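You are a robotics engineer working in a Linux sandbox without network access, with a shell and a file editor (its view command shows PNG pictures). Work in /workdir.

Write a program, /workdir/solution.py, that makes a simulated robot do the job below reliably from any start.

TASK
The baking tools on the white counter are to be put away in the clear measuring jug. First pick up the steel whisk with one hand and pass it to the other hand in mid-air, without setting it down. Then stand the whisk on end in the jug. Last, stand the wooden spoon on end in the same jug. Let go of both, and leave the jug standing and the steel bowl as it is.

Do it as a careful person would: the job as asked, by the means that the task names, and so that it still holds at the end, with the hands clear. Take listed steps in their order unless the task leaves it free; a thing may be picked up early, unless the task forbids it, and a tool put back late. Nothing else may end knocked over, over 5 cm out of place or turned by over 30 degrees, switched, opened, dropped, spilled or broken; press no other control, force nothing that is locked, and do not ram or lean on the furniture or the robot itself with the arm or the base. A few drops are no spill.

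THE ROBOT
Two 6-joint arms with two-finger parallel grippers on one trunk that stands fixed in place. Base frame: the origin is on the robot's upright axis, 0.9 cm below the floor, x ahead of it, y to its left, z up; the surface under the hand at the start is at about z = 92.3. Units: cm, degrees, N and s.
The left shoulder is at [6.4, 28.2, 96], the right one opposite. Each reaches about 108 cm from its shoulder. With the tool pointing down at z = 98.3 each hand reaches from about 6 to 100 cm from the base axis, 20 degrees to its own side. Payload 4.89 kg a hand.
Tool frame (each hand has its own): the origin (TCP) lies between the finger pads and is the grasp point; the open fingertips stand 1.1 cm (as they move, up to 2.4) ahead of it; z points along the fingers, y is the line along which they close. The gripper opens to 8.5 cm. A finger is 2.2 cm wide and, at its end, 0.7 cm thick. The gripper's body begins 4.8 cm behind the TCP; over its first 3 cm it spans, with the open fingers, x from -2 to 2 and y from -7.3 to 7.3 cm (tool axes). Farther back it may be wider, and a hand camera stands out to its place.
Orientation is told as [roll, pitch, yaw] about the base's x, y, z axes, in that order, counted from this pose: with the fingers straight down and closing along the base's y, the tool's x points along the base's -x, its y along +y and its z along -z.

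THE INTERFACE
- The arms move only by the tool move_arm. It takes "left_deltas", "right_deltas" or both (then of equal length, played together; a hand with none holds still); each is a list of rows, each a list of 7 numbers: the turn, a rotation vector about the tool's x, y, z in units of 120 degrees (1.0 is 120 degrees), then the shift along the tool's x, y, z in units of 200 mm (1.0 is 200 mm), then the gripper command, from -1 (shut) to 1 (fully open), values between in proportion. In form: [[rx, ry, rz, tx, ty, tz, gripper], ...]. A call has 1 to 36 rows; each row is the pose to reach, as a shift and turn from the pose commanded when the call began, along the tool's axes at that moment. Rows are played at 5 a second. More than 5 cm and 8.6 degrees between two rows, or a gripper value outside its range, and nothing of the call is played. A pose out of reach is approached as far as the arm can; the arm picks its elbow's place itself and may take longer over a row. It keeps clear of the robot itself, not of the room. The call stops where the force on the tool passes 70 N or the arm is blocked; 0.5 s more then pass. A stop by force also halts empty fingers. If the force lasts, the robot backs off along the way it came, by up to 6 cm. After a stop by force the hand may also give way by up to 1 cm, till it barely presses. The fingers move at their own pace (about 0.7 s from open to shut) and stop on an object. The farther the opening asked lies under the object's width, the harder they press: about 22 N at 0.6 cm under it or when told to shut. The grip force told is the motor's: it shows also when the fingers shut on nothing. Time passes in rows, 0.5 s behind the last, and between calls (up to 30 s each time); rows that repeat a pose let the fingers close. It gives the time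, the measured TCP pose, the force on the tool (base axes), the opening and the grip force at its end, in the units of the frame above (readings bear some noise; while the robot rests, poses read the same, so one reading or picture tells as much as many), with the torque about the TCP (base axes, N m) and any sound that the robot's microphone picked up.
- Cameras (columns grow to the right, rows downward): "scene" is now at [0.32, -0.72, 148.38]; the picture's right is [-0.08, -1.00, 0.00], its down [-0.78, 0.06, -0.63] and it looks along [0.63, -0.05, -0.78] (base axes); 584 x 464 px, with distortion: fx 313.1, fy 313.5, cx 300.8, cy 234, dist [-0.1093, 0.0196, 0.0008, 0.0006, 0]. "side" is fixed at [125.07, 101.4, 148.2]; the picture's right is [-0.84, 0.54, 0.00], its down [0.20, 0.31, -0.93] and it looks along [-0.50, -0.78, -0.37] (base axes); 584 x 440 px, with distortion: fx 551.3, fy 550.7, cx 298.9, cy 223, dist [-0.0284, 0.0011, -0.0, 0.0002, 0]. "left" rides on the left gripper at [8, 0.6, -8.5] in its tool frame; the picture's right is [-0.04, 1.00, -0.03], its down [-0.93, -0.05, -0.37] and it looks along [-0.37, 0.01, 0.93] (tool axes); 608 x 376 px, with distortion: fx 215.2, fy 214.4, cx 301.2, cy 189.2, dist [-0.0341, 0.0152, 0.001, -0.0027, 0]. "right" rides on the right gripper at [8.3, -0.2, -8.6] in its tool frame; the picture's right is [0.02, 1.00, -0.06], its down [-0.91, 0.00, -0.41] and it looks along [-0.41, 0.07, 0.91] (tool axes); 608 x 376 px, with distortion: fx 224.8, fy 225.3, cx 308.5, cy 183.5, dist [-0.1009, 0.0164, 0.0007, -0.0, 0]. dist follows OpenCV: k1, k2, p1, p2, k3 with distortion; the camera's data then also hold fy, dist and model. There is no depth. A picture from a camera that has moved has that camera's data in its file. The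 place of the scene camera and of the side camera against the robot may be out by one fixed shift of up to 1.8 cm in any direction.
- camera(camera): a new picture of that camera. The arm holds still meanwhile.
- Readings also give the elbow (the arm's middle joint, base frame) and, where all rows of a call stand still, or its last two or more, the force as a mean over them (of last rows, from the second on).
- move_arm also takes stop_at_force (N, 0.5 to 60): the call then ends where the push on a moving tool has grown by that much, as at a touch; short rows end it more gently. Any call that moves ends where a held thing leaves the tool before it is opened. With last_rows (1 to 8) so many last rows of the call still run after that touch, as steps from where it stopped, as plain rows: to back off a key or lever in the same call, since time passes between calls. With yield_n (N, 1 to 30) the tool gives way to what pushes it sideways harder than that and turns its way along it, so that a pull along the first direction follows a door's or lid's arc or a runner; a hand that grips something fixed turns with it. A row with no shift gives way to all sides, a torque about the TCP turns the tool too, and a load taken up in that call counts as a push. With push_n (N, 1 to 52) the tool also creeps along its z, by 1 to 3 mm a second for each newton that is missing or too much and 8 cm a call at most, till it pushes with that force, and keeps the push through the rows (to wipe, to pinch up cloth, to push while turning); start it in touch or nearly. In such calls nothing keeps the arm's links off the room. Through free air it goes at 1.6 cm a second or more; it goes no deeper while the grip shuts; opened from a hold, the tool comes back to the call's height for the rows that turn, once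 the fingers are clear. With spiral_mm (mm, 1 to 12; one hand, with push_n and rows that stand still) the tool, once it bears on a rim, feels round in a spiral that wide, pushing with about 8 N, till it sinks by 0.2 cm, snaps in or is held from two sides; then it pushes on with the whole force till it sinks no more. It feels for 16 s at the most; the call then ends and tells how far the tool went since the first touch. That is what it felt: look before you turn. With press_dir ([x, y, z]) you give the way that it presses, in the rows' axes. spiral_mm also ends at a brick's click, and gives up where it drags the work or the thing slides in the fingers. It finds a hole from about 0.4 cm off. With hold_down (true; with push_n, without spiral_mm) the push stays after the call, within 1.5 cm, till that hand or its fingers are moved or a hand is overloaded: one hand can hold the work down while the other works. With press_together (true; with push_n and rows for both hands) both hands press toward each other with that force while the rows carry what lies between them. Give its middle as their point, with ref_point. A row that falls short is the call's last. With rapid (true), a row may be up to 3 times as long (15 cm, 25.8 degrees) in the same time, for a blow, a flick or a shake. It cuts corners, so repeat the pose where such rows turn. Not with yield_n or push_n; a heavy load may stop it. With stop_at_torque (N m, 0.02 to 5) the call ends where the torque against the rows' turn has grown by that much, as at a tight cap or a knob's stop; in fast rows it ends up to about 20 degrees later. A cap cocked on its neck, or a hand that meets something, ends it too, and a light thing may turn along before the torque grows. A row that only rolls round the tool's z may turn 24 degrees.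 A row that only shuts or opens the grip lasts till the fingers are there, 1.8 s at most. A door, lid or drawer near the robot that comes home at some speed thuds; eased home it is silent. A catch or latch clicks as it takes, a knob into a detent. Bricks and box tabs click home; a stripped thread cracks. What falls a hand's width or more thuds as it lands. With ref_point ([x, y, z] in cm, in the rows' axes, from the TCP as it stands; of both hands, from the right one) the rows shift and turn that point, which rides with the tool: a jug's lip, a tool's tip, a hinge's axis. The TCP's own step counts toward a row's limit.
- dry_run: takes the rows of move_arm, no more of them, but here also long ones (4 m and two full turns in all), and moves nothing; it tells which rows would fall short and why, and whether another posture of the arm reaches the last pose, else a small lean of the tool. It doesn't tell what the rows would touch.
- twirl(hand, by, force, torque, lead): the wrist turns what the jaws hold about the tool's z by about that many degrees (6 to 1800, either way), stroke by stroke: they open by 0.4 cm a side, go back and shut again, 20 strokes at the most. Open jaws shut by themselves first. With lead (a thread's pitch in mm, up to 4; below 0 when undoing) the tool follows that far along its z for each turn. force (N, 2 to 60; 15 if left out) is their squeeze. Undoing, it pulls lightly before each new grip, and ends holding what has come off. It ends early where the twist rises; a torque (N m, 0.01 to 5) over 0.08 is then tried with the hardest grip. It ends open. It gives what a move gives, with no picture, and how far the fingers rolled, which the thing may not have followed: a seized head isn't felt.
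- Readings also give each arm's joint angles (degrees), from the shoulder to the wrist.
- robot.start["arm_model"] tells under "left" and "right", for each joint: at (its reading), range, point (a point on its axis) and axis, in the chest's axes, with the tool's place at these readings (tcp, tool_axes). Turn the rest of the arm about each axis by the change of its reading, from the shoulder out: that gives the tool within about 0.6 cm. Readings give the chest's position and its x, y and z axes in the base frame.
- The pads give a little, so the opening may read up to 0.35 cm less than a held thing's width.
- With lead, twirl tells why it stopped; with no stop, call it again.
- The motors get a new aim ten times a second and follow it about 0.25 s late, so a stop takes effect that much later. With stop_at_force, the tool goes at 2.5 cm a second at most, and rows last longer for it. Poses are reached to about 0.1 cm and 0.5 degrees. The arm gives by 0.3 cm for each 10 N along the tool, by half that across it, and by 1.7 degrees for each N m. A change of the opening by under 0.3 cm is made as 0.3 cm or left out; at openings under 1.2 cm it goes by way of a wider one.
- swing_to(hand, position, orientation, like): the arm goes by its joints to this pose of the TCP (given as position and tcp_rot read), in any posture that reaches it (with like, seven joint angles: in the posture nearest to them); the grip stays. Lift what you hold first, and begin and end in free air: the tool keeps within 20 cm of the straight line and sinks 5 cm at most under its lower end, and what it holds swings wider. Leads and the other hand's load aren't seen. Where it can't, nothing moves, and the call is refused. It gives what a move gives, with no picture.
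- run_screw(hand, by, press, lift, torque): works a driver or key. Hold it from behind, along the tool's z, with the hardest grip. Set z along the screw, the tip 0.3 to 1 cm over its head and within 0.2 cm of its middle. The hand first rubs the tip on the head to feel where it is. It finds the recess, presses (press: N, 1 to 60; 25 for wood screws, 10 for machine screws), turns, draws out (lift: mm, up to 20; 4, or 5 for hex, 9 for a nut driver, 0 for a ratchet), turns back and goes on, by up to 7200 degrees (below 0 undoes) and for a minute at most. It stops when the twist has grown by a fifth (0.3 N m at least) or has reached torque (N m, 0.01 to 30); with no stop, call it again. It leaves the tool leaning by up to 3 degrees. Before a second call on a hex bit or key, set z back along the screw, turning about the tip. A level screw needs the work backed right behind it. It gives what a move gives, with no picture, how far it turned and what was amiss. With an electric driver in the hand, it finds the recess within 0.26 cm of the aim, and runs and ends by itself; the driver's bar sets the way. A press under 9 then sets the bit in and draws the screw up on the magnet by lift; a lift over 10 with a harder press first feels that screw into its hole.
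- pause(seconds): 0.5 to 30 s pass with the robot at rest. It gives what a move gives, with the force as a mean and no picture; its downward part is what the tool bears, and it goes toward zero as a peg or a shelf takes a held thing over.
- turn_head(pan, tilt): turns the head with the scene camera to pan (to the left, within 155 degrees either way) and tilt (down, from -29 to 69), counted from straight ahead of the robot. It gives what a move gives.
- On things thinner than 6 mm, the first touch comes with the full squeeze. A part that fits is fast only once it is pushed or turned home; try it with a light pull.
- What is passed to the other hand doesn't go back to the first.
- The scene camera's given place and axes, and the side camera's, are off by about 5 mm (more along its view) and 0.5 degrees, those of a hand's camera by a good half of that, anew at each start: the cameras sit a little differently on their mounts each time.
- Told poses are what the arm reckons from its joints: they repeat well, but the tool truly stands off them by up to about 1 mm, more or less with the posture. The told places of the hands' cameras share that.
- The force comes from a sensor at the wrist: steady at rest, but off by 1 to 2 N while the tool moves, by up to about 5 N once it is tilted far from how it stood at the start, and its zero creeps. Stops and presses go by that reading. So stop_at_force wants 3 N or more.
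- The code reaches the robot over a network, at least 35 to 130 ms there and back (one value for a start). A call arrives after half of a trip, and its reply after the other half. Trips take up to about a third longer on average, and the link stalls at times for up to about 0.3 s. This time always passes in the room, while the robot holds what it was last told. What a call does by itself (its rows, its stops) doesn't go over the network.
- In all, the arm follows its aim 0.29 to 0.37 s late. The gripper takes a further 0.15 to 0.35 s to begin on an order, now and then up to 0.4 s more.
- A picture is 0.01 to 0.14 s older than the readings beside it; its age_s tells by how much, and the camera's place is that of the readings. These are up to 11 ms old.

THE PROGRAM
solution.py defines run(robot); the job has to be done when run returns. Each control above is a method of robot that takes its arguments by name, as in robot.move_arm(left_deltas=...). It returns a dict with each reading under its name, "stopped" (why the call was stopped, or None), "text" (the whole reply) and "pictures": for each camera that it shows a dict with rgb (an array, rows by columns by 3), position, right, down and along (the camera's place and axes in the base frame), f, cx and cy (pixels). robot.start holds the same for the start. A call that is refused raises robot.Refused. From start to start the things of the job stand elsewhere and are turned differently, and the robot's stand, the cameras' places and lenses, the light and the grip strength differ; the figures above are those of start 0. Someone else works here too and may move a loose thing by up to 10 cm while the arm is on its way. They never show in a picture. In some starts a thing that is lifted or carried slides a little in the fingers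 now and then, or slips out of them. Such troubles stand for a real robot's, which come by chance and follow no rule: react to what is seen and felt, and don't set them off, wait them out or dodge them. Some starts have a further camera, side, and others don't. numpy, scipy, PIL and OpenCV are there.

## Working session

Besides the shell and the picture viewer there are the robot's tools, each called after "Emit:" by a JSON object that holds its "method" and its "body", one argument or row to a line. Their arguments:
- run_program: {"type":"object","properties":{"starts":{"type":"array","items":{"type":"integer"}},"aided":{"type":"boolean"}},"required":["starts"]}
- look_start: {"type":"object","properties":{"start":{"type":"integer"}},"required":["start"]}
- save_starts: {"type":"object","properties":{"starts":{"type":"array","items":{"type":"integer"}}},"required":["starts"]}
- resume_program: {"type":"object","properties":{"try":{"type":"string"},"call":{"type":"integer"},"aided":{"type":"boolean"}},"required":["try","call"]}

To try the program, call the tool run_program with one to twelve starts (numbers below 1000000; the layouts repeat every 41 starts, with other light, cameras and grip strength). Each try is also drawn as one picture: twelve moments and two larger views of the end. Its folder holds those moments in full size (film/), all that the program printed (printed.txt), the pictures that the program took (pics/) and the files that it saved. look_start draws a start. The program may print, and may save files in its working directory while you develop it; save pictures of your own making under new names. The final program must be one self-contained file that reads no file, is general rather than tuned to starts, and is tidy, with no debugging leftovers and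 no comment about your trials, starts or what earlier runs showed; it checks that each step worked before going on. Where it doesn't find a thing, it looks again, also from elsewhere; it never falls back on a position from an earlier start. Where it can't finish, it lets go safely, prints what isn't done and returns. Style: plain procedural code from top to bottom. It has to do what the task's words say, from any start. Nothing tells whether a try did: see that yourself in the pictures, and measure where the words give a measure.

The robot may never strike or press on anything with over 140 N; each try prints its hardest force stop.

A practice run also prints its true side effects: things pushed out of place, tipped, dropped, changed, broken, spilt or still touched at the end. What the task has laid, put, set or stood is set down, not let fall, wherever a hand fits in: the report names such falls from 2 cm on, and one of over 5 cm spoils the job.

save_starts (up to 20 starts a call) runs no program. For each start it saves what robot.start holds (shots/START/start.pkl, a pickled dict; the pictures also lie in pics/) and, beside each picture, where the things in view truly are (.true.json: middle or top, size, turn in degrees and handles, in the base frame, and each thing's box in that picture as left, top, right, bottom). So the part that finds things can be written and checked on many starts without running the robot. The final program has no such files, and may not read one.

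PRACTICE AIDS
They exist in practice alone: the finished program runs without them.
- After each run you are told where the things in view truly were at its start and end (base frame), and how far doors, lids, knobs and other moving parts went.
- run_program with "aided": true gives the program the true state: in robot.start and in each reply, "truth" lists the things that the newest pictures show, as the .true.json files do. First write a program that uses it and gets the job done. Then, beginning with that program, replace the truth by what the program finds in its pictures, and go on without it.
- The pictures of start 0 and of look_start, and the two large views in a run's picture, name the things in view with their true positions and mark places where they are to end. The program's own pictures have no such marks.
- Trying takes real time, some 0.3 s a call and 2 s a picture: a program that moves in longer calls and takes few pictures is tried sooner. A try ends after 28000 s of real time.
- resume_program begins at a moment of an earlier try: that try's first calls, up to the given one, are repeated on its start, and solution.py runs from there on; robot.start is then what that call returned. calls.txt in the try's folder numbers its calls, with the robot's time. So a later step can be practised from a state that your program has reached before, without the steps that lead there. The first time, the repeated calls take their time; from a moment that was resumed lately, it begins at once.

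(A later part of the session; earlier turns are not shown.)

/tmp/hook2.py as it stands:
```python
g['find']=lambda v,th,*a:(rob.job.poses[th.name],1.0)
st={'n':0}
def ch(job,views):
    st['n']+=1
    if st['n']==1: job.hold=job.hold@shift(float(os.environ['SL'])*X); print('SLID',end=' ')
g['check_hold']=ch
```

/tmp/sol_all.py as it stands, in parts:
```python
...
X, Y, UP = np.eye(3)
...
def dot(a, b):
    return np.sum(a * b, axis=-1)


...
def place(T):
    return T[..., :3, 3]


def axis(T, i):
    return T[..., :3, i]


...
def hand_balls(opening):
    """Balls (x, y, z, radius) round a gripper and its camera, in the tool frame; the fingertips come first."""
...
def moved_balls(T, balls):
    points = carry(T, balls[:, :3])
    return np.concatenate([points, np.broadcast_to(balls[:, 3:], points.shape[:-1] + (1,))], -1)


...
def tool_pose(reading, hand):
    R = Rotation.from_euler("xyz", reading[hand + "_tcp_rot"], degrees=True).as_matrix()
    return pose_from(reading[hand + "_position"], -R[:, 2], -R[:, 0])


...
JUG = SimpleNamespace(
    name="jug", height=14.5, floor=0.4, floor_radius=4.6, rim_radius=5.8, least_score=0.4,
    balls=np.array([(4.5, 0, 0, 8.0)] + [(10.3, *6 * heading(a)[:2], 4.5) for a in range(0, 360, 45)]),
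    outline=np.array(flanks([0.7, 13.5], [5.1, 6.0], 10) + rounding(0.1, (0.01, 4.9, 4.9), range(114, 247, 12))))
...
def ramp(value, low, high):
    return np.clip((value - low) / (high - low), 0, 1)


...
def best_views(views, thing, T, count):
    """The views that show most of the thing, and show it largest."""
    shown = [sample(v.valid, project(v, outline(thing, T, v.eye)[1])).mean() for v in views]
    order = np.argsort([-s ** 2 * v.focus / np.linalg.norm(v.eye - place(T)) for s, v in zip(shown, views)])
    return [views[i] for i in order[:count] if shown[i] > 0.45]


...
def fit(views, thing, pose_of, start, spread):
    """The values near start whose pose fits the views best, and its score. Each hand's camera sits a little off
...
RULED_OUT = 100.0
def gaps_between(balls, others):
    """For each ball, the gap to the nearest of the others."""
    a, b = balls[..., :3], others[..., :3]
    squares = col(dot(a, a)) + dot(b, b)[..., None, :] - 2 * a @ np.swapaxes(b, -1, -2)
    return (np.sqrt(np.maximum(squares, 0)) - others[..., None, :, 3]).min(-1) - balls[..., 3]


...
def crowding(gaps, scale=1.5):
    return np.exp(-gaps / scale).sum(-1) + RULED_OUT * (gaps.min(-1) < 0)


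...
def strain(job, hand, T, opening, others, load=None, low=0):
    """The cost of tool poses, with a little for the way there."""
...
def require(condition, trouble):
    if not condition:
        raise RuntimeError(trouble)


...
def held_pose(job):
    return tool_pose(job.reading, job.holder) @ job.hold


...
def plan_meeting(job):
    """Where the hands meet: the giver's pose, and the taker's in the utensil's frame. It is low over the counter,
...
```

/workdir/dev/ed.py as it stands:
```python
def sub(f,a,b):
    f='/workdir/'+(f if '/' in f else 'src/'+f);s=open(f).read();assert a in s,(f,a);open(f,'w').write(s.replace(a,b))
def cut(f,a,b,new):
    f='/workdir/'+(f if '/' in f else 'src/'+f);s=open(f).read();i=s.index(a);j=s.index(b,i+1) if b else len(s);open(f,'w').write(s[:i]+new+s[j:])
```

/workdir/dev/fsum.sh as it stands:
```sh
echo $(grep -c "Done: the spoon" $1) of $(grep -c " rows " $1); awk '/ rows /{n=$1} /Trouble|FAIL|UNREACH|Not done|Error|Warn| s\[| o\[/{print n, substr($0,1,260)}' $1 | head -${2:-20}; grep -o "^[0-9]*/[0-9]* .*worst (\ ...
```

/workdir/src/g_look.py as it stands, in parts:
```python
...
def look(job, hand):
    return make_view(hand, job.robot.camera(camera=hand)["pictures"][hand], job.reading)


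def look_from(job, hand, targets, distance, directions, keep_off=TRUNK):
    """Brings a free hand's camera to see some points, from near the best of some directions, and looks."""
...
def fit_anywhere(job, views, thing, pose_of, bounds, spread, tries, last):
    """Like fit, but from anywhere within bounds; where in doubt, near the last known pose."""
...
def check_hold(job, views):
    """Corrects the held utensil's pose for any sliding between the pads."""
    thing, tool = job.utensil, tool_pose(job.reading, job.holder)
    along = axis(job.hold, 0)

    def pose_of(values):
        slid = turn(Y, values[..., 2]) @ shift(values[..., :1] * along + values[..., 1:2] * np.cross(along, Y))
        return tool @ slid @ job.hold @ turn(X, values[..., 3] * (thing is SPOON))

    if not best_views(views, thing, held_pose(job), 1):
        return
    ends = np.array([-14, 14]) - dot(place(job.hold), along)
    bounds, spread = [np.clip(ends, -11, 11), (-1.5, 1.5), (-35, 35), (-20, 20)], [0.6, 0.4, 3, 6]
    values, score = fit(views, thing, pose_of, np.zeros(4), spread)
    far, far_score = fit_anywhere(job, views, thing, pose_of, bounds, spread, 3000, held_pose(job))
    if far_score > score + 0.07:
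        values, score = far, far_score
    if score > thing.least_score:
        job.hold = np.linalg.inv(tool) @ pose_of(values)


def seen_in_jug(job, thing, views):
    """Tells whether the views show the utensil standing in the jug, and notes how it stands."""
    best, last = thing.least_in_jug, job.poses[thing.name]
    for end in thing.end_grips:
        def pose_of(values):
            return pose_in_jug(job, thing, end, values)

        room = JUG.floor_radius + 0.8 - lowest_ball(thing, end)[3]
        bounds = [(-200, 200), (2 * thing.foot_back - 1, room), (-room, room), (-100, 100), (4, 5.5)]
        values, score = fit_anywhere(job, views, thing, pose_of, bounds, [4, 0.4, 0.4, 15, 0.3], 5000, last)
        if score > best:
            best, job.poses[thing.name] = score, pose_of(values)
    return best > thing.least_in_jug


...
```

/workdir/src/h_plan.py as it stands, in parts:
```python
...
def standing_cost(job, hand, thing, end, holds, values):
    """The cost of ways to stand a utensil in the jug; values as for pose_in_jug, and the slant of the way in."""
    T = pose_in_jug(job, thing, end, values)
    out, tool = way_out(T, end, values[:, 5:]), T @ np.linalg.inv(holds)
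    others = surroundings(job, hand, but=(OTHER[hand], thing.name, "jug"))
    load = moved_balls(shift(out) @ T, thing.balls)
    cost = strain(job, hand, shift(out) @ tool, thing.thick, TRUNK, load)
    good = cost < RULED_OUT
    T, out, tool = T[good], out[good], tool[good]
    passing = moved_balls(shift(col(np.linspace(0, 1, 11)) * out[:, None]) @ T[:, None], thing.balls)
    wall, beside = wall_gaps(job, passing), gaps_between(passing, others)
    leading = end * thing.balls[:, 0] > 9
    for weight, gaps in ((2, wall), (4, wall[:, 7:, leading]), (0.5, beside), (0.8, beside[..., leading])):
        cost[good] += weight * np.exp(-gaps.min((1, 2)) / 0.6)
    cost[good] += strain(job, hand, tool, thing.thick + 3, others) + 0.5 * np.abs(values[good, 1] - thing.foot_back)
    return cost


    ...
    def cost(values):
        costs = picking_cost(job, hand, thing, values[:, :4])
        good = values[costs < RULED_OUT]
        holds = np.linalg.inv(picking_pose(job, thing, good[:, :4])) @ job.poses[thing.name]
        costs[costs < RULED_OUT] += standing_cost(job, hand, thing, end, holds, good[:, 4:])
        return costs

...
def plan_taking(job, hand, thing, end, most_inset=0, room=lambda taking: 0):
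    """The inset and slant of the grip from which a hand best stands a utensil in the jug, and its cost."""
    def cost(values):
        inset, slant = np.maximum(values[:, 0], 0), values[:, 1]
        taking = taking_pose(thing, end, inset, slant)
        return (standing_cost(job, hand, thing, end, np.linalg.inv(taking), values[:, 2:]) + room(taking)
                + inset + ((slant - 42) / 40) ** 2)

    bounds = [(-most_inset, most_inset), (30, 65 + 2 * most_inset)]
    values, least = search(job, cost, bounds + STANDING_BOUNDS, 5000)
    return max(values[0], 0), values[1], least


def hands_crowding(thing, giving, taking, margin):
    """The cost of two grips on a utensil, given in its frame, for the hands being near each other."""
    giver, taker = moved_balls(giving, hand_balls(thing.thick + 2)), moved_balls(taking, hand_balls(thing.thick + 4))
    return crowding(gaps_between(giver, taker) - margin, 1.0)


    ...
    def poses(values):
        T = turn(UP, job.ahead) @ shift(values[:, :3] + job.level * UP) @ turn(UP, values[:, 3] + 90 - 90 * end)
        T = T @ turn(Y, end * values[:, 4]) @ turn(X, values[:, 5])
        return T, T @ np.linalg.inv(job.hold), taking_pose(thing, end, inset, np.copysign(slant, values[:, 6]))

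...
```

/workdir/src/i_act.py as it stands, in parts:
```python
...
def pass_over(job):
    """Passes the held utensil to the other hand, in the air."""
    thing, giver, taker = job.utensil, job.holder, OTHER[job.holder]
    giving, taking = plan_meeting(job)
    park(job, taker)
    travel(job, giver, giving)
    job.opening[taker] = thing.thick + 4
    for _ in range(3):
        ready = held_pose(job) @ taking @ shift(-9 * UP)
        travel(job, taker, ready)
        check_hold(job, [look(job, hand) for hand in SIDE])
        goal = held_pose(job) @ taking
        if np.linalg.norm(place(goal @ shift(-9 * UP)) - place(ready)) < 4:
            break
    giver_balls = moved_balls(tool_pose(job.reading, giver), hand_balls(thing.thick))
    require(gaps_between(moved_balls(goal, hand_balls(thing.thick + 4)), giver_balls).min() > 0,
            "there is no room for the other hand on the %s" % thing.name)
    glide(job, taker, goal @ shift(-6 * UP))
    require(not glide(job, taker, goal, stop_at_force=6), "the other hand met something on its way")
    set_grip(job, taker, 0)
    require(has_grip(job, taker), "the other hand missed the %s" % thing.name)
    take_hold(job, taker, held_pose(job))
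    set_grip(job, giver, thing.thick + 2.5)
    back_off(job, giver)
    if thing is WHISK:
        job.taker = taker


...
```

View /tmp/a.png

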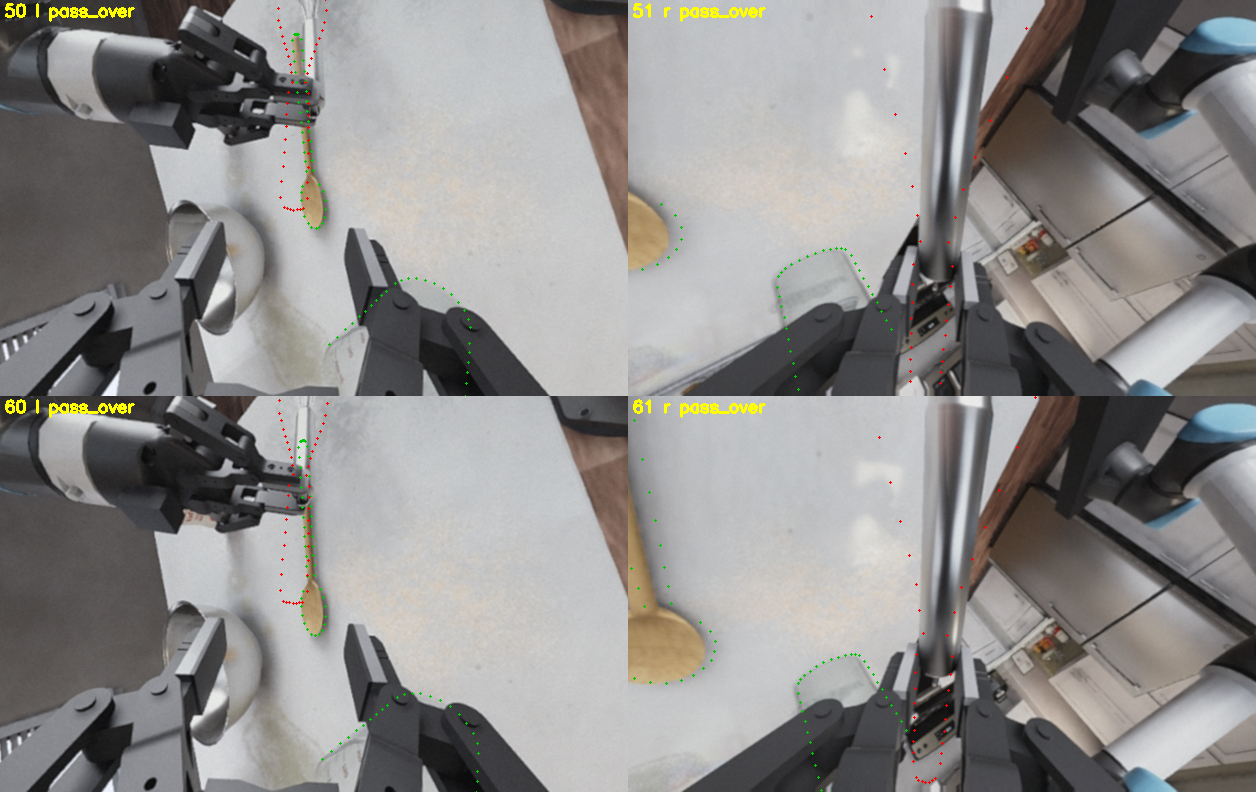

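```bash
cd /workdir && PYTHONPATH=dev python3 - <<'E'
from ed import *
cut("g_look.py", """    if not best_views(views, thing, held_pose(job), 1):""", "def seen_in_jug", '''    def likelihood(found):
        values, score = found
        return score - 0.07 * ramp(np.linalg.norm(values[:3] / spread[:3]), 1, 7)

    if not best_views(views, thing, held_pose(job), 1):
        return
    bounds, spread = [(-5, 5), (-1.5, 1.5), (-35, 35), (-20, 20)], [0.6, 0.4, 3, 6]
    fits = [fit(views, thing, pose_of, np.zeros(4), spread),
            fit_anywhere(job, views, thing, pose_of, bounds, spread, 2000, held_pose(job))]
    values, _ = max(fits, key=likelihood)
    slides = np.linspace(-13, 13, 11) - dot(place(job.hold), along)
    fits += [fit(views, thing, pose_of, [slide, *values[1:]], spread) for slide in slides if 2 < abs(slide) < 13]
    values, score = max(fits, key=likelihood)
    if score > thing.least_score:
        job.hold = np.linalg.inv(tool) @ pose_of(values)


''')
sub("i_act.py", """    giving, taking = plan_meeting(job)
""", """    if job.rounds_since_grip:
        across = axis(tool_pose(job.reading, giver), 1)
        check_hold(job, [look_from(job, taker, [place(held_pose(job))], 38, UP + [across, -across]), look(job, giver)])
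    giving, taking = plan_meeting(job)
""")
E
OMP_NUM_THREADS=1 python3 dev/evalhold.py '01[236]'; for s in 6 7.5 9.4; do echo slide $s; SL=$s HOOK=/tmp/hook2.py OMP_NUM_THREADS=1 python3 dev/fake.py 0 10 3 | grep -v "^ [sw] .*c[0-9.]* L\|Done\|^$" | cut -c1-220; done
```

```text
unshifted 117 [0.4 1.  1.8]
   013_start150 51 whisk pass_over 0 [-0.   0.   0.3] [-1.7  0.   0.4]
   016_start215 60 whisk pass_over 0 [-9.9  0.   0.7] [-1.9  0.   0.7]
   016_start215 70 whisk pass_over 0 [-9.2 -0.   0.5] [-1.8 -0.   0.5]
shifted 117 [ 0.6  9.4 10.2]
   012_start103 92 spoon aim_at_jug -9.6 [-9.7 -0.   0.2] [-9.7 -0.   0.2]
   012_start12 90 spoon pass_over -9.6 [-10.2   0.    0. ] [-10.2   0.    0. ]
   012_start12 121 spoon aim_at_jug -6.0 [-6.   0.1  0.4] [-6.   0.1  0.4]
   012_start14 60 whisk aim_at_jug -4.0 [-5.1 -0.  -0. ] [-1.8 -0.6 -0. ]
   012_start14 100 spoon pass_over -9.6 [-9.8  0.  -0.1] [-9.8  0.  -0.1]
   012_start14 111 spoon aim_at_jug 6.0 [ 4.9 -0.1 -0.1] [ 4.9 -0.1 -0.1]
   012_start15 60 whisk aim_at_jug -4.0 [-3.6 -0.  -0. ] [-3.6 -0.  -0. ]
   012_start16 99 spoon pass_over 9.6 [10.4 -0.  -0. ] [10.4 -0.  -0. ]
   012_start16 115 spoon aim_at_jug -8.8 [-8.3  0.4  0.1] [-8.3  0.4  0.1]
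   012_start21 89 spoon aim_at_jug -9.6 [-9.6 -0.  -0.1] [-9.6 -0.  -0.1]
   012_start35 60 whisk aim_at_jug -4.0 [-3.6 -0.  -0.1] [-3.6 -0.  -0.1]
   012_start35 90 spoon pass_over -9.6 [-9.6  0.  -0. ] [-9.6  0.  -0. ]
   012_start35 100 spoon aim_at_jug 6.0 [ 5.9  0.  -0.3] [ 5.9  0.  -0.3]
   012_start84 51 whisk pass_over 6.6 [ 6.3 -0.1  0.2] [ 6.3 -0.1  0.2]
   013_start140 90 spoon aim_at_jug -9.6 [-9.8 -0.  -0. ] [-8.3 -0.   0.1]
   013_start143 99 spoon pass_over -9.6 [-9.  -0.  -0.2] [-9.  -0.  -0.2]
   013_start145 90 spoon pass_over -9.6 [-9.3  0.1 -0. ] [-9.3  0.1 -0. ]
   013_start147 90 spoon aim_at_jug -9.6 [-9.1 -0.1  0.1] [-8.6 -0.1 -0.3]
   013_start148 89 spoon pass_over -9.6 [-9.1 -0.1  0. ] [-9.1 -0.1  0. ]
   013_start149 146 spoon pass_over -9.6 [-9.7 -0.  -0.2] [-6.2 -0.  -0.3]
   013_start150 51 whisk pass_over 6.6 [6.6 0.  0.3] [6.6 0.  0.3]
   013_start150 90 spoon pass_over -9.6 [-9.5 -0.   0. ] [-9.5 -0.   0. ]
   016_start215 60 whisk pass_over 4.0 [-5.8  0.   0.7] [-4.   0.   0.5]
   016_start215 70 whisk pass_over -9.6 [-18.8  -0.    0.5] [-9.9 -0.   0. ]
   016_start215 102 whisk pass_over -6.0 [-6.3 -0.   0.1] [-1.2  0.1 -1.7]
   016_start215 141 spoon pass_over -6.8 [-6.3 -0.   0. ] [-6.3 -0.   0. ]
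   016_start216 60 whisk pass_over 6.6 [ 6.4 -0.1  0.1] [ 8.9 -0.1 -1. ]
   016_start216 100 spoon pass_over -9.6 [-10.    0.1   0.1] [-10.    0.1   0.1]
   016_start216 110 spoon aim_at_jug 6.0 [ 5.8  0.1 -0. ] [ 5.8  0.1 -0. ]
   016_start217 90 spoon pass_over -9.6 [-10.2   0.   -0.1] [-10.2   0.   -0.1]
   016_start218 108 spoon pass_over -9.6 [-9.1 -0.   0. ] [-6.2 -0.  -0. ]
   016_start219 128 spoon pass_over -9.6 [-9.  -0.  -0.1] [-9.  -0.  -0.1]
   016_start221 123 spoon pass_over 9.6 [10.  -0.   0.1] [10.  -0.   0.1]
   016_start222 69 whisk aim_at_jug -4.0 [-3.8 -0.1 -0.1] [-1.9 -0.  -0.1]
   016_start222 99 spoon aim_at_jug -9.6 [-9.5 -0.1 -0. ] [-9.5 -0.1 -0. ]
   016_start223 90 spoon aim_at_jug 9.6 [ 9.3  0.1 -0.1] [ 9.3  0.1 -0.1]
slide 6
10/0 rows 650 calls 83 cpu 9 worst (-3.3, 11, 'left', [76.0, 7.0, 104.0, 4.0], ['put_away:1425', 'stand_in_jug:1357', 'glide:755']) 
 T7.7/81/c11.1 m[66 -3 11 -120 14 -45 0] c4.1 t[65.9 1.2 0 145.7 3.6 0.2] c0.7 
3/0 rows 694 calls 84 cpu 8 worst (-2.9, 11, 'left', [89.0, 34.0, 104.0, 4.0], ['put_away:1425', 'stand_in_jug:1365', 'glide:755']) 
 T7.8/79/c11.7 m[61 -23 11 150 15 -57 1] c3.9 t[45.4 1.2 -0.2 -200 3.6 0.2] c0.9 
slide 7.5
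10/0 rows 655 calls 83 cpu 9 worst (-2.3, 11, 'left', [77.0, 8.0, 106.0, 4.0], ['put_away:1425', 'stand_in_jug:1357', 'glide:755']) 
 T6.2/81/c9.5 m[67 -3 12 -127 16 -46 0] c4 t[55.4 1.2 -0 141.7 3.6 0.2] c0.7 
3/0 rows 693 calls 84 cpu 8 worst (-2.3, 11, 'left', [90.0, 35.0, 106.0, 4.0], ['put_away:1425', 'stand_in_jug:1357', 'glide:755']) 
 T6.1/80/c10 m[61 -22 12 150 18 -59 0] c4 t[45.8 1.2 0.3 -199.9 3.6 0.2] c0.9 
slide 9.4
10/0 rows 648 calls 83 cpu 9 worst (-1.0, 11, 'left', [77.0, 9.0, 107.0, 4.0], ['put_away:1425', 'stand_in_jug:1357', 'glide:755']) 
 T4.3/81/c7.6 m[67 -3 12 -120 23 -36 0] c4.1 t[66.4 1.1 -0 152.8 3.6 0.2] c0.7 
3/0 rows 695 calls 84 cpu 8 worst (-1.4, 11, 'left', [89.0, 35.0, 106.0, 4.0], ['put_away:1425', 'stand_in_jug:1357', 'glide:755']) 
 T4.5/81/c8.1 m[63 -16 10 -150 11 -50 0] c3.7 t[66.5 1.2 0.2 177.4 3.6 0.2] c0.9 
```

```bash
cd /workdir && PYTHONPATH=dev python3 - <<'E'
from ed import *
sub("h_plan.py", """    cost[good] += strain(job, hand, tool, thing.thick + 3, others) + 0.5""", """    body = moved_balls(tool, hand_balls(thing.thick + 3)[4:])
    cost[good] += crowding(gaps_between(body, moved_balls(job.poses["jug"], JUG.balls)), 0.5)
    cost[good] += strain(job, hand, tool, thing.thick + 3, others) + 0.5""")
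sub("h_plan.py", "+ inset + ((slant", "+ inset / 2 + ((slant")
sub("h_plan.py", "65 + 2 * most_inset", "65 + 3 * most_inset")
E
for s in 5.2 6 7.5 9.4; do echo slide $s; SL=$s HOOK=/tmp/hook2.py OMP_NUM_THREADS=1 python3 dev/fake.py 0 10 3 | grep -v "^ [sw] .*c[0-9.]* L\|Done\|^$" | cut -c1-220; done
cat /tmp/hook2.py | head -1 > /tmp/hook3.py
HOOK=/tmp/hook3.py OMP_NUM_THREADS=1 python3 dev/fake.py 0 > /tmp/f0.txt; bash dev/fsum.sh /tmp/f0.txt; grep -o " T[0-9.]*/" /tmp/f0.txt | sort | uniq -c
```

```text
slide 5.2
10/0 rows 924 calls 110 cpu 14 worst (2.3, 0, 'right', [72.0, -16.0, 93.0, 1.0], ['put_away:1423', 'grip_lying:1248', 'glide:755']) 
 T0/43/c3.3 m[67 -3 13 -118 29 -38 0] c4.9 Trouble: there is no room for the other hand on the whisk ['put_away' 'pass_over']
 T0/45/c3.3 m[67 -4 12 -125 25 -44 1] c4.8 Trouble: there is no room for the other hand on the whisk ['put_away' 'pass_over']
o[68.4 -20.4 -98.4 -9.7] c2.4 
3/0 rows 854 calls 107 cpu 12 worst (2.2, 7, 'left', [62.0, -9.0, 109.0, 2.0], ['put_away:1426', 'pass_over:1310', 'glide:755']) 
 T0/37/c3.6 m[64 -20 14 -150 39 -33 1] c4.7 Trouble: there is no room for the other hand on the whisk ['put_away' 'pass_over']
 T0/43/c3.5 m[65 -18 15 -150 38 -33 1] c4.6 Trouble: there is no room for the other hand on the whisk ['put_away' 'pass_over']
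o[69.3 -3.6 -104.1 3.4] c2.3 
slide 6
10/0 rows 646 calls 83 cpu 10 worst (0.2, 1, 'left', [86.0, 13.0, 107.0, 1.0], ['let_go:1376', 'back_off:1231', 'glide:755']) 
 T8/72/c8.9 m[66 -3 11 -124 14 -44 1] c4.5 t[112 0 1 -145.2 4 0.1] c1.9 
3/0 rows 723 calls 88 cpu 10 worst (0.3, 1, 'left', [98.0, 34.0, 108.0, 1.0], ['let_go:1376', 'back_off:1231', 'glide:755']) 
 T0/36/c104.9 m[65 -17 15 -148 37 -35 1] c5.6 Trouble: there is no room for the other hand on the whisk ['put_away' 'pass_over']
 T8/73/c10.2 m[62 -22 13 150 23 -60 1] c4.3 t[112.1 0.1 1.1 -137 3.7 0] c2.4 
slide 7.5
10/0 rows 702 calls 85 cpu 10 worst (0.0, 1, 'left', [87.0, 13.0, 107.0, 1.0], ['let_go:1376', 'back_off:1231', 'glide:755']) 
 T7.8/67/c7.3 m[67 -2 12 -118 17 -43 1] c3.9 t[99.9 0.9 0.7 200 3.6 0.2] c1.2 
3/0 rows 671 calls 84 cpu 8 worst (0.2, 1, 'left', [98.0, 34.0, 108.0, 1.0], ['let_go:1376', 'back_off:1231', 'glide:755']) 
 T8/67/c8.3 m[66 -17 12 -150 27 -35 1] c3.7 t[107.6 0.5 0.8 -138.3 3.6 0.1] c1.5 
slide 9.4
10/0 rows 696 calls 85 cpu 12 worst (0.9, 11, 'left', [79.0, 9.0, 110.0, 4.0], ['stand_in_jug:1368', 'let_go:1375', 'set_grip:734']) 
 T5.7/72/c5.8 m[66 -3 11 -123 16 -48 1] c3.7 t[8.1 1.2 0.2 111 3.7 0.1] c1 
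3/0 rows 661 calls 83 cpu 9 worst (0.9, 11, 'left', [86.0, 36.0, 105.0, 4.0], ['stand_in_jug:1368', 'let_go:1375', 'set_grip:734']) 
 T6.2/67/c6.1 m[66 -16 12 -150 28 -39 0] c3.5 t[93.5 1.1 0.6 -157.1 3.7 0.2] c1.1 
40 of 40
23/0  w l e1 slTrue [-3. -3. -1. 1.] c1000000.9 s[-11.2 3.8 -0.6 0.8] c0.7 s[7 -12 -67.4 2.4 5.9 12 -4.3 -27.6 -2.2 0.2] c6.4 
17/0 rows 516 calls 70 cpu 8 worst (-0.3, 0, 'right', [91.0, -1.0, 108.0, 1.0], ['let_go:1376', 'back_off:1231', 'glide:755']) 
30/0 rows 588 calls 73 cpu 8 worst (0.3, 0, 'left', [95.0, 16.0, 119.0, 1.0], ['put_away:1427', 'stand_in_jug:1358', 'glide:755']) 
33/0 rows 660 calls 81 cpu 7 worst (-0.7, 3, 'left', [97.0, 22.0, 118.0, 1.0], ['put_away:1427', 'stand_in_jug:1367', 'glide:755']) 
     69  T0/
```

```bash
cd /workdir && PYTHONPATH=dev python3 - <<'E'
from ed import *
sub("h_plan.py", """    giver, taker = moved_balls(giving, hand_balls(thing.thick + 2)), moved_balls(taking, hand_balls(thing.thick + 4))
    return crowding(gaps_between(giver, taker) - margin, 1.0)
""", """    shut, opened = (gaps_between(moved_balls(giving, hand_balls(thing.thick + wider)),
                                 moved_balls(taking, hand_balls(thing.thick + 2 * wider))) for wider in (0, 2))
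    return crowding(np.minimum(shut, opened) - margin, 1.0)
""")
sub("i_act.py", """    giver_balls = moved_balls(tool_pose(job.reading, giver), hand_balls(thing.thick))
    require(gaps_between(moved_balls(goal, hand_balls(thing.thick + 4)), giver_balls).min() > 0,
""", """    require(hands_crowding(thing, np.linalg.inv(job.hold), taking, 0) < RULED_OUT,
""")
E
for s in 4 5.2 6.5 9.4; do echo slide $s; SL=$s HOOK=/tmp/hook2.py OMP_NUM_THREADS=1 python3 dev/fake.py 0 10 3 | grep -v "^ [sw] .*c[0-9.]* L\|Done\|^$\|rows" | cut -c1-220; done
HOOK=/tmp/hook3.py OMP_NUM_THREADS=1 python3 dev/fake.py 3 > /tmp/f0.txt; bash dev/fsum.sh /tmp/f0.txt; grep -o " T[0-9.]*/" /tmp/f0.txt | sort | uniq -c; bash dev/build.sh dev
```

```text
slide 4
slide 5.2
 T0/60/c107.2 m[66 -3 12 -119 18 -45 1] c5.1 Trouble: there is no room for the other hand on the whisk ['put_away' 'pass_over']
 T0/59/c107.2 m[66 -2 12 -121 18 -47 1] c5 Trouble: there is no room for the other hand on the whisk ['put_away' 'pass_over']
o[68.7 -20.4 -97.4 -5.3] c2.4 
 T0/58/c107.4 m[64 -19 12 -150 23 -47 1] c4.8 Trouble: there is no room for the other hand on the whisk ['put_away' 'pass_over']
 T0/59/c107.4 m[64 -18 12 -150 20 -48 0] c4.8 Trouble: there is no room for the other hand on the whisk ['put_away' 'pass_over']
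o[71.4 -5.4 -99.1 -0.5] c2.3 
slide 6.5
 T8/70/c8.2 m[67 -2 11 -121 15 -45 1] c4.3 t[-153.8 0.6 -0.9 -31.5 3.7 0] c1.7 
 T8/71/c8.9 m[66 -15 12 -148 19 -46 1] c4 t[109.9 -0 1 -137.8 3.9 0.1] c2.1 
slide 9.4
 T6.3/69/c5.7 m[66 -3 12 -121 17 -43 1] c3.6 t[49.9 1.2 0.3 142.6 3.6 0.2] c0.9 
 T6.4/65/c6.3 m[65 -17 11 -150 19 -47 1] c3.6 t[69.1 1.1 0.2 -194.1 3.6 0.2] c1 
39 of 40
2/3  s r e1 slFalse [-11. 0. 0. 1.] c2000000 s[-9.4 -0.1 0 1] c2000000 s[-34.1 -2.5 45.2 -8 -7.8 0.9 0.1 -6.6 0.2 1] c600004.2 Trouble: the spoon is out of reach ['put_away' 'slide_nearer' 'plan_slide']
2/3  s r e1 slFalse [-12. 0. 0. 1.] c2000000 s[-12 -0 -0 0.5] c2000000 s[-33.9 -3.4 34.7 -8 -6.7 -21.8 -4.6 -6.2 -0.5 0.2] c600004.4 Trouble: the spoon is out of reach ['put_away' 'slide_nearer' 'plan_slide']
2/3  s l e1 slFalse [-13. 0. -0. 1.] c2000000 s[-1.7 0.1 -0 0.9] c2000000 s[-40 -4.5 42.8 -8 -7.5 -15.2 -0 -8.2 1.5 0.9] c600004.9 Trouble: the spoon is out of reach ['put_away' 'slide_nearer' 'plan_slide']
2/3  s r e-1 slFalse [ 2. 0. -0. 0.] c2000000 s[-13 -0 -0 1] c2000000 s[-33.3 -3.4 28.5 -8 -5.4 -16 0.1 -4.6 0.4 0.1] c600004.3 Trouble: the spoon is out of reach ['put_away' 'slide_nearer' 'plan_slide']
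2/3  s l e-1 slFalse [ 2. 0. -0. 1.] c2000000 s[-7.5 -0 0 0.2] c2000000 s[-37.7 -3.6 31 -8 -4.4 -18.8 -0.4 -1.9 -0.9 0.9] c600004.7 Trouble: the spoon is out of reach ['put_away' 'slide_nearer' 'plan_slide']
2/3  s r e1 slFalse [-11. 0. -0. 0.] c2000000 s[-0.3 0 0 0.1] c2000000 s[-40 -7 34.9 -8 -8 23.8 -8.3 -23.9 -5.9 0.7] c600005.5 Trouble: the spoon is out of reach ['put_away' 'slide_nearer' 'plan_slide']
2/3 Not done: the spoon does not stand in the jug.
16/3  s l e-1 slTrue [-1. 6. 4. 1.] c5.6 UNREACH ['put_away:1423' 'grip_lying:1245' 'glide:755']
23/3  w l e1 slTrue [-3. -7. 4. 1.] c1000001.3 s[-3.4 -2.7 3.9 1] c1.2 s[-9.5 -11.3 -86.1 2.6 4.1 11.6 -7.3 -35.4 -6.6 1] c7.3 
1/3 rows 637 calls 81 cpu 8 worst (-0.7, 3, 'left', [100.0, 13.0, 119.0, 1.0], ['stand_in_jug:1368', 'let_go:1374', 'set_grip:734']) 
15/3 rows 591 calls 78 cpu 7 worst (-1.0, 3, 'left', [96.0, 16.0, 117.0, 1.0], ['stand_in_jug:1368', 'let_go:1374', 'set_grip:734']) 
33/3 rows 621 calls 79 cpu 7 worst (-1.7, 2, 'left', [104.0, 20.0, 117.0, 1.0], ['put_away:1427', 'stand_in_jug:1359', 'glide:755']) 
     71  T0/
1542 solution.py
```

Emit:
{"method": "run_program", "body": {
  "starts": [215,221,225,226,227,228,229,230,231,232],
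  "aided": true
}}

```text
start 215: the program ran to its end; ended at 407 s after 187 calls; force stops 0; side effects: none; picture: runs/017_start215/film.png
truly, at the start (base frame, cm): whisk middle [50.1, -12.8, 93.9], turned -137.0 degrees; jug top [86.2, 6.4, 91.7], turned 36.0 degrees; wooden spoon middle [72.4, -20.4, 92.0], turned 31.0 degrees; tomato ketchup bottle flip lid middle [75.3, -43.6, 111.3], turned to -0.0 degrees (shut 0.0, open 150.0); tomato ketchup bottle middle [75.3, -43.6, 101.0], turned 176.0 degrees
truly, at the end (base frame, cm): whisk middle [87.6, 9.4, 104.3], turned -99.0 degrees; jug top [86.2, 6.4, 91.7], turned 36.0 degrees; wooden spoon middle [83.0, 3.2, 104.5], turned -107.0 degrees; tomato ketchup bottle flip lid middle [75.3, -43.6, 111.3], turned to -0.0 degrees (shut 0.0, open 150.0); tomato ketchup bottle middle [75.3, -43.6, 101.0], turned 176.0 degrees
truly, parts that move: tomato ketchup bottle flip lid turns from 0 (shut) to 150 (open) degrees: -0 at the start, -0 to -0 on the way, -0 at the end; top peninsula drawer slides from 0 (shut) to 380 (open) mm: 0 at the start, 0 to 0 on the way, 0 at the end
c48 the whisk slipped out of the fingers
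c116 the spoon slipped out of the fingers
c139 the spoon slipped out of the fingers

start 221: the program ran to its end; ended at 245 s after 115 calls; force stops 0; side effects: none; picture: runs/017_start221/film.png
truly, at the start (base frame, cm): whisk middle [91.5, -23.7, 93.1], turned 40.0 degrees; jug top [79.9, 26.2, 90.9], turned 90.0 degrees; wooden spoon middle [96.4, 4.2, 91.2], turned -127.0 degrees; pasta box middle [70.8, 9.3, 100.0], turned 86.0 degrees; measuring jug middle [79.9, 27.6, 97.7], turned 90.0 degrees; can of soup middle [72.7, -7.4, 96.0], turned -131.0 degrees
truly, at the end (base frame, cm): whisk middle [82.0, 28.6, 103.5], turned -113.0 degrees; jug top [80.0, 26.1, 90.9], turned 90.0 degrees; wooden spoon middle [76.0, 24.1, 104.1], turned 54.0 degrees
truly, parts that move: top peninsula drawer slides from 0 (shut) to 380 (open) mm: 0 at the start, 0 to 0 on the way, 0 at the end

start 225: the program ran to its end; ended at 253 s after 121 calls; force stops 0; side effects: none; picture: runs/017_start225/film.png
truly, at the start (base frame, cm): whisk middle [72.1, -4.1, 94.7], turned 51.0 degrees; jug top [94.0, 26.2, 92.5], turned -34.0 degrees; wooden spoon middle [90.4, -3.8, 92.9], turned -167.0 degrees; lid middle [61.9, -31.4, 102.0], turned 7.0 degrees; strawberry jam jar middle [61.9, -31.4, 97.2], turned 7.0 degrees
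truly, at the end (base frame, cm): whisk middle [90.8, 27.7, 104.6], turned -26.0 degrees; jug top [94.1, 26.3, 92.5], turned -32.0 degrees; wooden spoon middle [91.1, 30.2, 106.0], turned -19.0 degrees; lid middle [61.9, -31.4, 102.0], turned 7.0 degrees; strawberry jam jar middle [61.9, -31.4, 97.2], turned 7.0 degrees
truly, parts that move: top peninsula drawer slides from 0 (shut) to 380 (open) mm: 0 at the start, 0 to 0 on the way, 0 at the end; middle peninsula drawer slides from 0 (shut) to 380 (open) mm: 0 at the start, 0 to 0 on the way, 0 at the end

start 226: the program ran to its end; ended at 268 s after 131 calls; force stops 0; side effects: none; picture: runs/017_start226/film.png
truly, at the start (base frame, cm): whisk middle [47.6, 35.0, 94.6], turned -19.0 degrees; jug top [51.7, 87.0, 92.4], turned -131.0 degrees; wooden spoon middle [43.5, 57.3, 92.8], turned 154.0 degrees; mild mustard bottle middle [73.1, 53.0, 101.2], turned -91.0 degrees; measuring jug middle [50.8, 85.8, 99.2], turned -131.0 degrees
truly, at the end (base frame, cm): whisk middle [48.2, 86.7, 104.8], turned -6.0 degrees; jug top [51.7, 86.9, 92.4], turned -131.0 degrees; wooden spoon middle [56.2, 86.1, 105.7], turned 135.0 degrees; mild mustard bottle middle [73.1, 53.0, 101.2], turned -91.0 degrees
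truly, parts that move: top peninsula drawer slides from 0 (shut) to 380 (open) mm: 0 at the start, 0 to 0 on the way, 0 at the end
c47 the whisk slipped out of the fingers

start 227: the program ran to its end; ended at 232 s after 115 calls; force stops 0; side effects: none; picture: runs/017_start227/film.png
truly, at the start (base frame, cm): whisk middle [56.5, -3.0, 93.4], turned -151.0 degrees; jug top [88.4, 28.3, 91.2], turned 47.0 degrees; wooden spoon middle [88.2, -9.0, 91.5], turned 56.0 degrees; can of soup middle [72.3, -9.5, 96.3], turned -62.0 degrees; bag of flour middle [71.4, -41.5, 100.3], turned 90.0 degrees; lid middle [85.5, 11.3, 101.1], turned -71.0 degrees; choc spread jar middle [85.5, 11.3, 96.3], turned -71.0 degrees; measuring jug middle [89.4, 29.4, 98.0], turned 47.0 degrees
truly, at the end (base frame, cm): whisk middle [84.5, 25.9, 103.7], turned 10.0 degrees; jug top [88.2, 28.2, 91.2], turned 47.0 degrees; wooden spoon middle [91.0, 31.3, 103.9], turned 28.0 degrees; bag of flour middle [71.4, -41.5, 100.3], turned 90.0 degrees
truly, parts that move: top peninsula drawer slides from 0 (shut) to 380 (open) mm: 0 at the start, 0 to 0 on the way, 0 at the end; middle peninsula drawer slides from 0 (shut) to 380 (open) mm: 0 at the start, 0 to 0 on the way, 0 at the end

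start 228: the program ran to its end; ended at 298 s after 143 calls; force stops 0; side effects: none; picture: runs/017_start228/film.png
truly, at the start (base frame, cm): whisk middle [78.6, 39.6, 93.1], turned -56.0 degrees; jug top [71.8, 76.4, 90.8], turned -19.0 degrees; wooden spoon middle [59.8, 60.0, 91.2], turned -175.0 degrees; lid middle [57.8, 33.6, 100.8], turned 7.0 degrees; choc spread jar middle [57.8, 33.6, 95.9], turned 7.0 degrees; gingerbread ornament middle [37.3, 77.0, 98.5], turned -83.0 degrees
truly, at the end (base frame, cm): whisk middle [72.0, 72.7, 103.0], turned 97.0 degrees; jug top [71.7, 76.4, 90.8], turned -18.0 degrees; wooden spoon middle [67.4, 79.4, 104.5], turned -75.0 degrees; lid middle [57.8, 33.6, 100.8], turned 7.0 degrees; gingerbread ornament middle [37.3, 77.0, 98.5], turned -83.0 degrees; choc spread jar middle [57.8, 33.6, 95.9], turned 7.0 degrees
truly, parts that move: top peninsula drawer slides from 0 (shut) to 380 (open) mm: 0 at the start, 0 to 0 on the way, 0 at the end; middle peninsula drawer slides from 0 (shut) to 380 (open) mm: 0 at the start, 0 to 0 on the way, 0 at the end
c106 the fingers missed the spoon

start 229: the program ran to its end; ended at 251 s after 125 calls; force stops 0; side effects: none; picture: runs/017_start229/film.png
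truly, at the start (base frame, cm): whisk middle [44.5, -12.0, 95.0], turned 136.0 degrees; jug top [86.0, 26.2, 92.8], turned -115.0 degrees; wooden spoon middle [93.6, 7.7, 93.2], turned 30.0 degrees; measuring jug middle [85.4, 24.9, 99.6], turned -115.0 degrees
truly, at the end (base frame, cm): whisk middle [88.1, 30.3, 104.2], turned -118.0 degrees; jug top [86.0, 26.3, 92.8], turned -116.0 degrees; wooden spoon middle [87.4, 21.8, 106.3], turned 67.0 degrees
truly, parts that move: top peninsula drawer slides from 0 (shut) to 380 (open) mm: 0 at the start, 0 to 0 on the way, 0 at the end
c47 the whisk slipped out of the fingers

start 230: the program ran to its end; ended at 234 s after 114 calls; force stops 0; side effects: none; picture: runs/017_start230/film.png
truly, at the start (base frame, cm): whisk middle [61.0, -27.0, 93.5], turned 145.0 degrees; jug top [88.1, 19.3, 91.2], turned -114.0 degrees; wooden spoon middle [71.3, 4.8, 91.6], turned 146.0 degrees; measuring jug middle [87.5, 17.9, 98.1], turned -114.0 degrees
truly, at the end (base frame, cm): whisk middle [89.9, 22.3, 103.6], turned -111.0 degrees; jug top [88.1, 19.3, 91.2], turned -115.0 degrees; wooden spoon middle [84.6, 16.3, 104.3], turned -105.0 degrees
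truly, parts that move: top peninsula drawer slides from 0 (shut) to 380 (open) mm: 0 at the start, 0 to 0 on the way, 0 at the end; middle peninsula drawer slides from 0 (shut) to 380 (open) mm: 0 at the start, 0 to 0 on the way, 0 at the end

start 231: the program ran to its end; ended at 257 s after 125 calls; force stops 0; side effects: none; picture: runs/017_start231/film.png
truly, at the start (base frame, cm): whisk middle [59.6, -2.6, 93.9], turned 59.0 degrees; jug top [90.8, 19.4, 91.6], turned 121.0 degrees; wooden spoon middle [78.5, -16.9, 92.0], turned -141.0 degrees
truly, at the end (base frame, cm): whisk middle [87.7, 18.4, 104.2], turned 29.0 degrees; jug top [90.8, 19.4, 91.6], turned 121.0 degrees; wooden spoon middle [95.3, 20.2, 104.9], turned 47.0 degrees
truly, parts that move: top peninsula drawer slides from 0 (shut) to 380 (open) mm: 48.3 at the start, 48.3 to 48.3 on the way, 48.3 at the end; dishwasher start button slides from 0 (shut) to 2 (open) mm: -0 at the start, -0 to -0 on the way, -0 at the end
c39 the whisk is not where it was

start 232: the program ran to its end; ended at 234 s after 114 calls; force stops 0; side effects: none; picture: runs/017_start232/film.png
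truly, at the start (base frame, cm): whisk middle [64.8, -9.9, 93.5], turned -41.0 degrees; jug top [77.2, 13.2, 91.3], turned -125.0 degrees; wooden spoon middle [83.5, -23.7, 91.7], turned 77.0 degrees; measuring jug middle [76.4, 12.0, 98.1], turned -125.0 degrees
truly, at the end (base frame, cm): whisk middle [75.3, 15.3, 104.0], turned -73.0 degrees; jug top [77.0, 12.8, 91.3], turned -127.0 degrees; wooden spoon middle [81.0, 11.3, 104.2], turned -47.0 degrees
truly, parts that move: top peninsula drawer slides from 0 (shut) to 380 (open) mm: 0 at the start, 0 to 0 on the way, 0 at the end
```

```bash
cd /workdir && grep -B14 -A12 "fingers missed" runs/017_start228/trace.txt | grep -v "look_from" | cut -c1-170; sed -n '/^def standing_cost/,/^def plan_directly/p' src/h_plan.py; grep -A3 "^\(1\|15\|33\)/3" /tmp/f0.txt | grep "^ [ws]" | cut -c1-200
```

```text
 fit whisk [-79.9 2. 0.1 -55.1 4.5] 0.32
[186 c95 cpu26] in_jug True whisk at [72.2 72.5 103.8] dir [-0.1 0.5 -0.9] errH [-0.8 -0.3 -0.4] errC [-0.8 0.4 0.2]
[186 c95 cpu29] plan spoon left end -1 pass False [3. -26.2 -1.1 0.2] cost 5.1
[195 c96 cpu29] r park/travel 24 [44.1 -25.8 131.2] F [-1.4 0.4 -0.8] w 8.51 8.47 
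[197 c97 cpu29] l grip_lying/travel 10 [55.5 59.4 105.3] F [0.7 0.5 -0.8] w 8.51 8.47 
[197 c98 cpu29] confirm True 0.90 0.83 0.89 0.42 0.59 spoon at [58.9 60. 91.2] dir [-1. -0.1 0.] errH [0.9 -0.1 0.1] errC [0.9 -0.1 -0.]
[199 c99 cpu29] l grip_lying/glide 6 [52. 59.3 99.] F [1.5 0.4 -0.8] w 4.26 8.47 
[199 c100 cpu29] confirm True 0.79 0.76 0.66 0.47 0.52 spoon at [59.4 59.9 91.2] dir [-1. -0.1 0.] errH [0.4 0.1 0.1] errC [0.4 0.1 -0.]
[203 c101 cpu29] l grip_lying/glide 6 [55.2 59.5 93.7] F [0.5 0.4 -0.7] w 4.26 8.47 
[205 c102 cpu29] l grip_lying/glide 23 [55.6 59.6 92.8] F [0.6 0.4 -0.6] w 4.26 8.47 row 10 : 
[207 c103 cpu29] l grip_lying/glide 3 [55.5 59.5 93.1] F [0.8 0.7 -1.3] w 4.26 8.47 
[209 c104 cpu29] l grip_lying/set_grip 5 [55.4 59.4 93.1] F [1. 0.7 -1.4] w 1.82 8.47 
[210 c105 cpu29] l grip_lying/glide 3 [55.5 59.6 93.1] F [0.2 -0.1 -1.] w 1.82 8.47 
[212 c106 cpu29] l grip_lying/set_grip 5 [55.5 59.6 93.1] F [0.4 -0.1 -1.1] w 0.0 8.47 
[212 c106 cpu29] ## Trouble: the fingers missed the spoon
[214 c107 cpu29] l free_hands/set_grip 5 [55.5 59.6 93.1] F [0.3 -0.3 -1.1] w 3.0 8.47 
[216 c108 cpu29] l back_off/glide 7 [51.6 59.1 101.1] F [0.4 0.1 -1.4] w 3.0 8.47 
[219 c109 cpu29] l park/travel 11 [46.2 52.9 131.1] F [0.2 0.6 -0.5] w 3.0 8.47 
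[219 c109 cpu29] SEEK spoon
 find spoon 2 0.86 spoon at [62.4 50.9 91.2] dir [-1. -0.2 0.] errH [0.7 0.1 -0.] errC [0.8 0.1 -0.]
[224 c113 cpu30] seek spoon at [62.4 50.9 91.2] dir [-1. -0.2 0.] errH [0.7 0.1 -0.] errC [0.8 0.1 -0.]
[224 c113 cpu33] plan spoon left end 1 pass False [-11.6 13.4 -4.5 1.] cost 5.3
[231 c114 cpu33] l grip_lying/travel 10 [74.2 53.1 105.1] F [0.3 -0.4 -0.1] w 8.51 8.47 
def standing_cost(job, hand, thing, end, holds, values):
    """The cost of ways to stand a utensil in the jug; values as for pose_in_jug, and the slant of the way in."""
    T = pose_in_jug(job, thing, end, values)
    out, tool = way_out(T, end, values[:, 5:]), T @ np.linalg.inv(holds)
    others = surroundings(job, hand, but=(OTHER[hand], thing.name, "jug"))
    load = moved_balls(shift(out) @ T, thing.balls)
    cost = strain(job, hand, shift(out) @ tool, thing.thick, TRUNK, load)
    good = cost < RULED_OUT
    T, out, tool = T[good], out[good], tool[good]
    passing = moved_balls(shift(col(np.linspace(0, 1, 11)) * out[:, None]) @ T[:, None], thing.balls)
    wall, beside = wall_gaps(job, passing), gaps_between(passing, others)
    leading = end * thing.balls[:, 0] > 9
    for weight, gaps in ((2, wall), (4, wall[:, 7:, leading]), (0.5, beside), (0.8, beside[..., leading])):
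        cost[good] += weight * np.exp(-gaps.min((1, 2)) / 0.6)
    body = moved_balls(tool, hand_balls(thing.thick + 3)[4:])
    cost[good] += crowding(gaps_between(body, moved_balls(job.poses["jug"], JUG.balls)), 0.5)
    cost[good] += strain(job, hand, tool, thing.thick + 3, others) + 0.5 * np.abs(values[good, 1] - thing.foot_back)
    return cost


def plan_directly(job, hand, thing, end):
 w r e1 slTrue [-3. -3. 3. 0.] c2.3 L[-0 -0] c0.6 T0/44/c1.1 m[65 -3 14 -140 31 -35 0] c2.5 t[-200 1.2 0.1 -84.4 3.6 0.3] c0.8 
 s r e1 slTrue [ 1. -3. 0. -0.] c9.5 L[0 -0.7] c1.8 T0/48/c8.9 m[65 -4 12 25 23 49 -0] c2.1 t[-171.3 -1 3.3 119.1 3.7 0.6] c8.5 Done: the whisk stands in the jug.
 w r e1 slTrue [-3. -2. 1. 0.] c1.4 L[-0 -0] c0.5 T0/39/c1.1 m[65 -15 12 -142 19 -45 1] c1.9 t[160.3 1.2 0 -90.1 3.6 0.2] c0.8 
 s r e1 slTrue [ 1. -3. 0. 1.] c8.1 L[-0 0] c0.4 T0/55/c8.8 m[68 -13 10 -142 10 -45 0] c1.6 t[-173.1 -1 3.4 -62 3.9 0.4] c7.9 Done: the whisk stands in the jug.
 w r e1 slTrue [-3. -4. 1. 1.] c2 L[0 0] c0.3 T0/49/c1.3 m[64 -2 17 -150 55 -29 0] c2.3 t[-200 1.2 -0.2 -100.1 3.7 0.3] c1 
 s r e-1 slTrue [-3. 14. 1. -1.] c13.5 L[0 -0] c1 T0/49/c11.1 m[65 -2 18 -150 48 29 1] c2.2 t[179.7 0.4 3.5 59.5 3.8 0.8] c10.7 Done: the whisk stands in the jug.
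```

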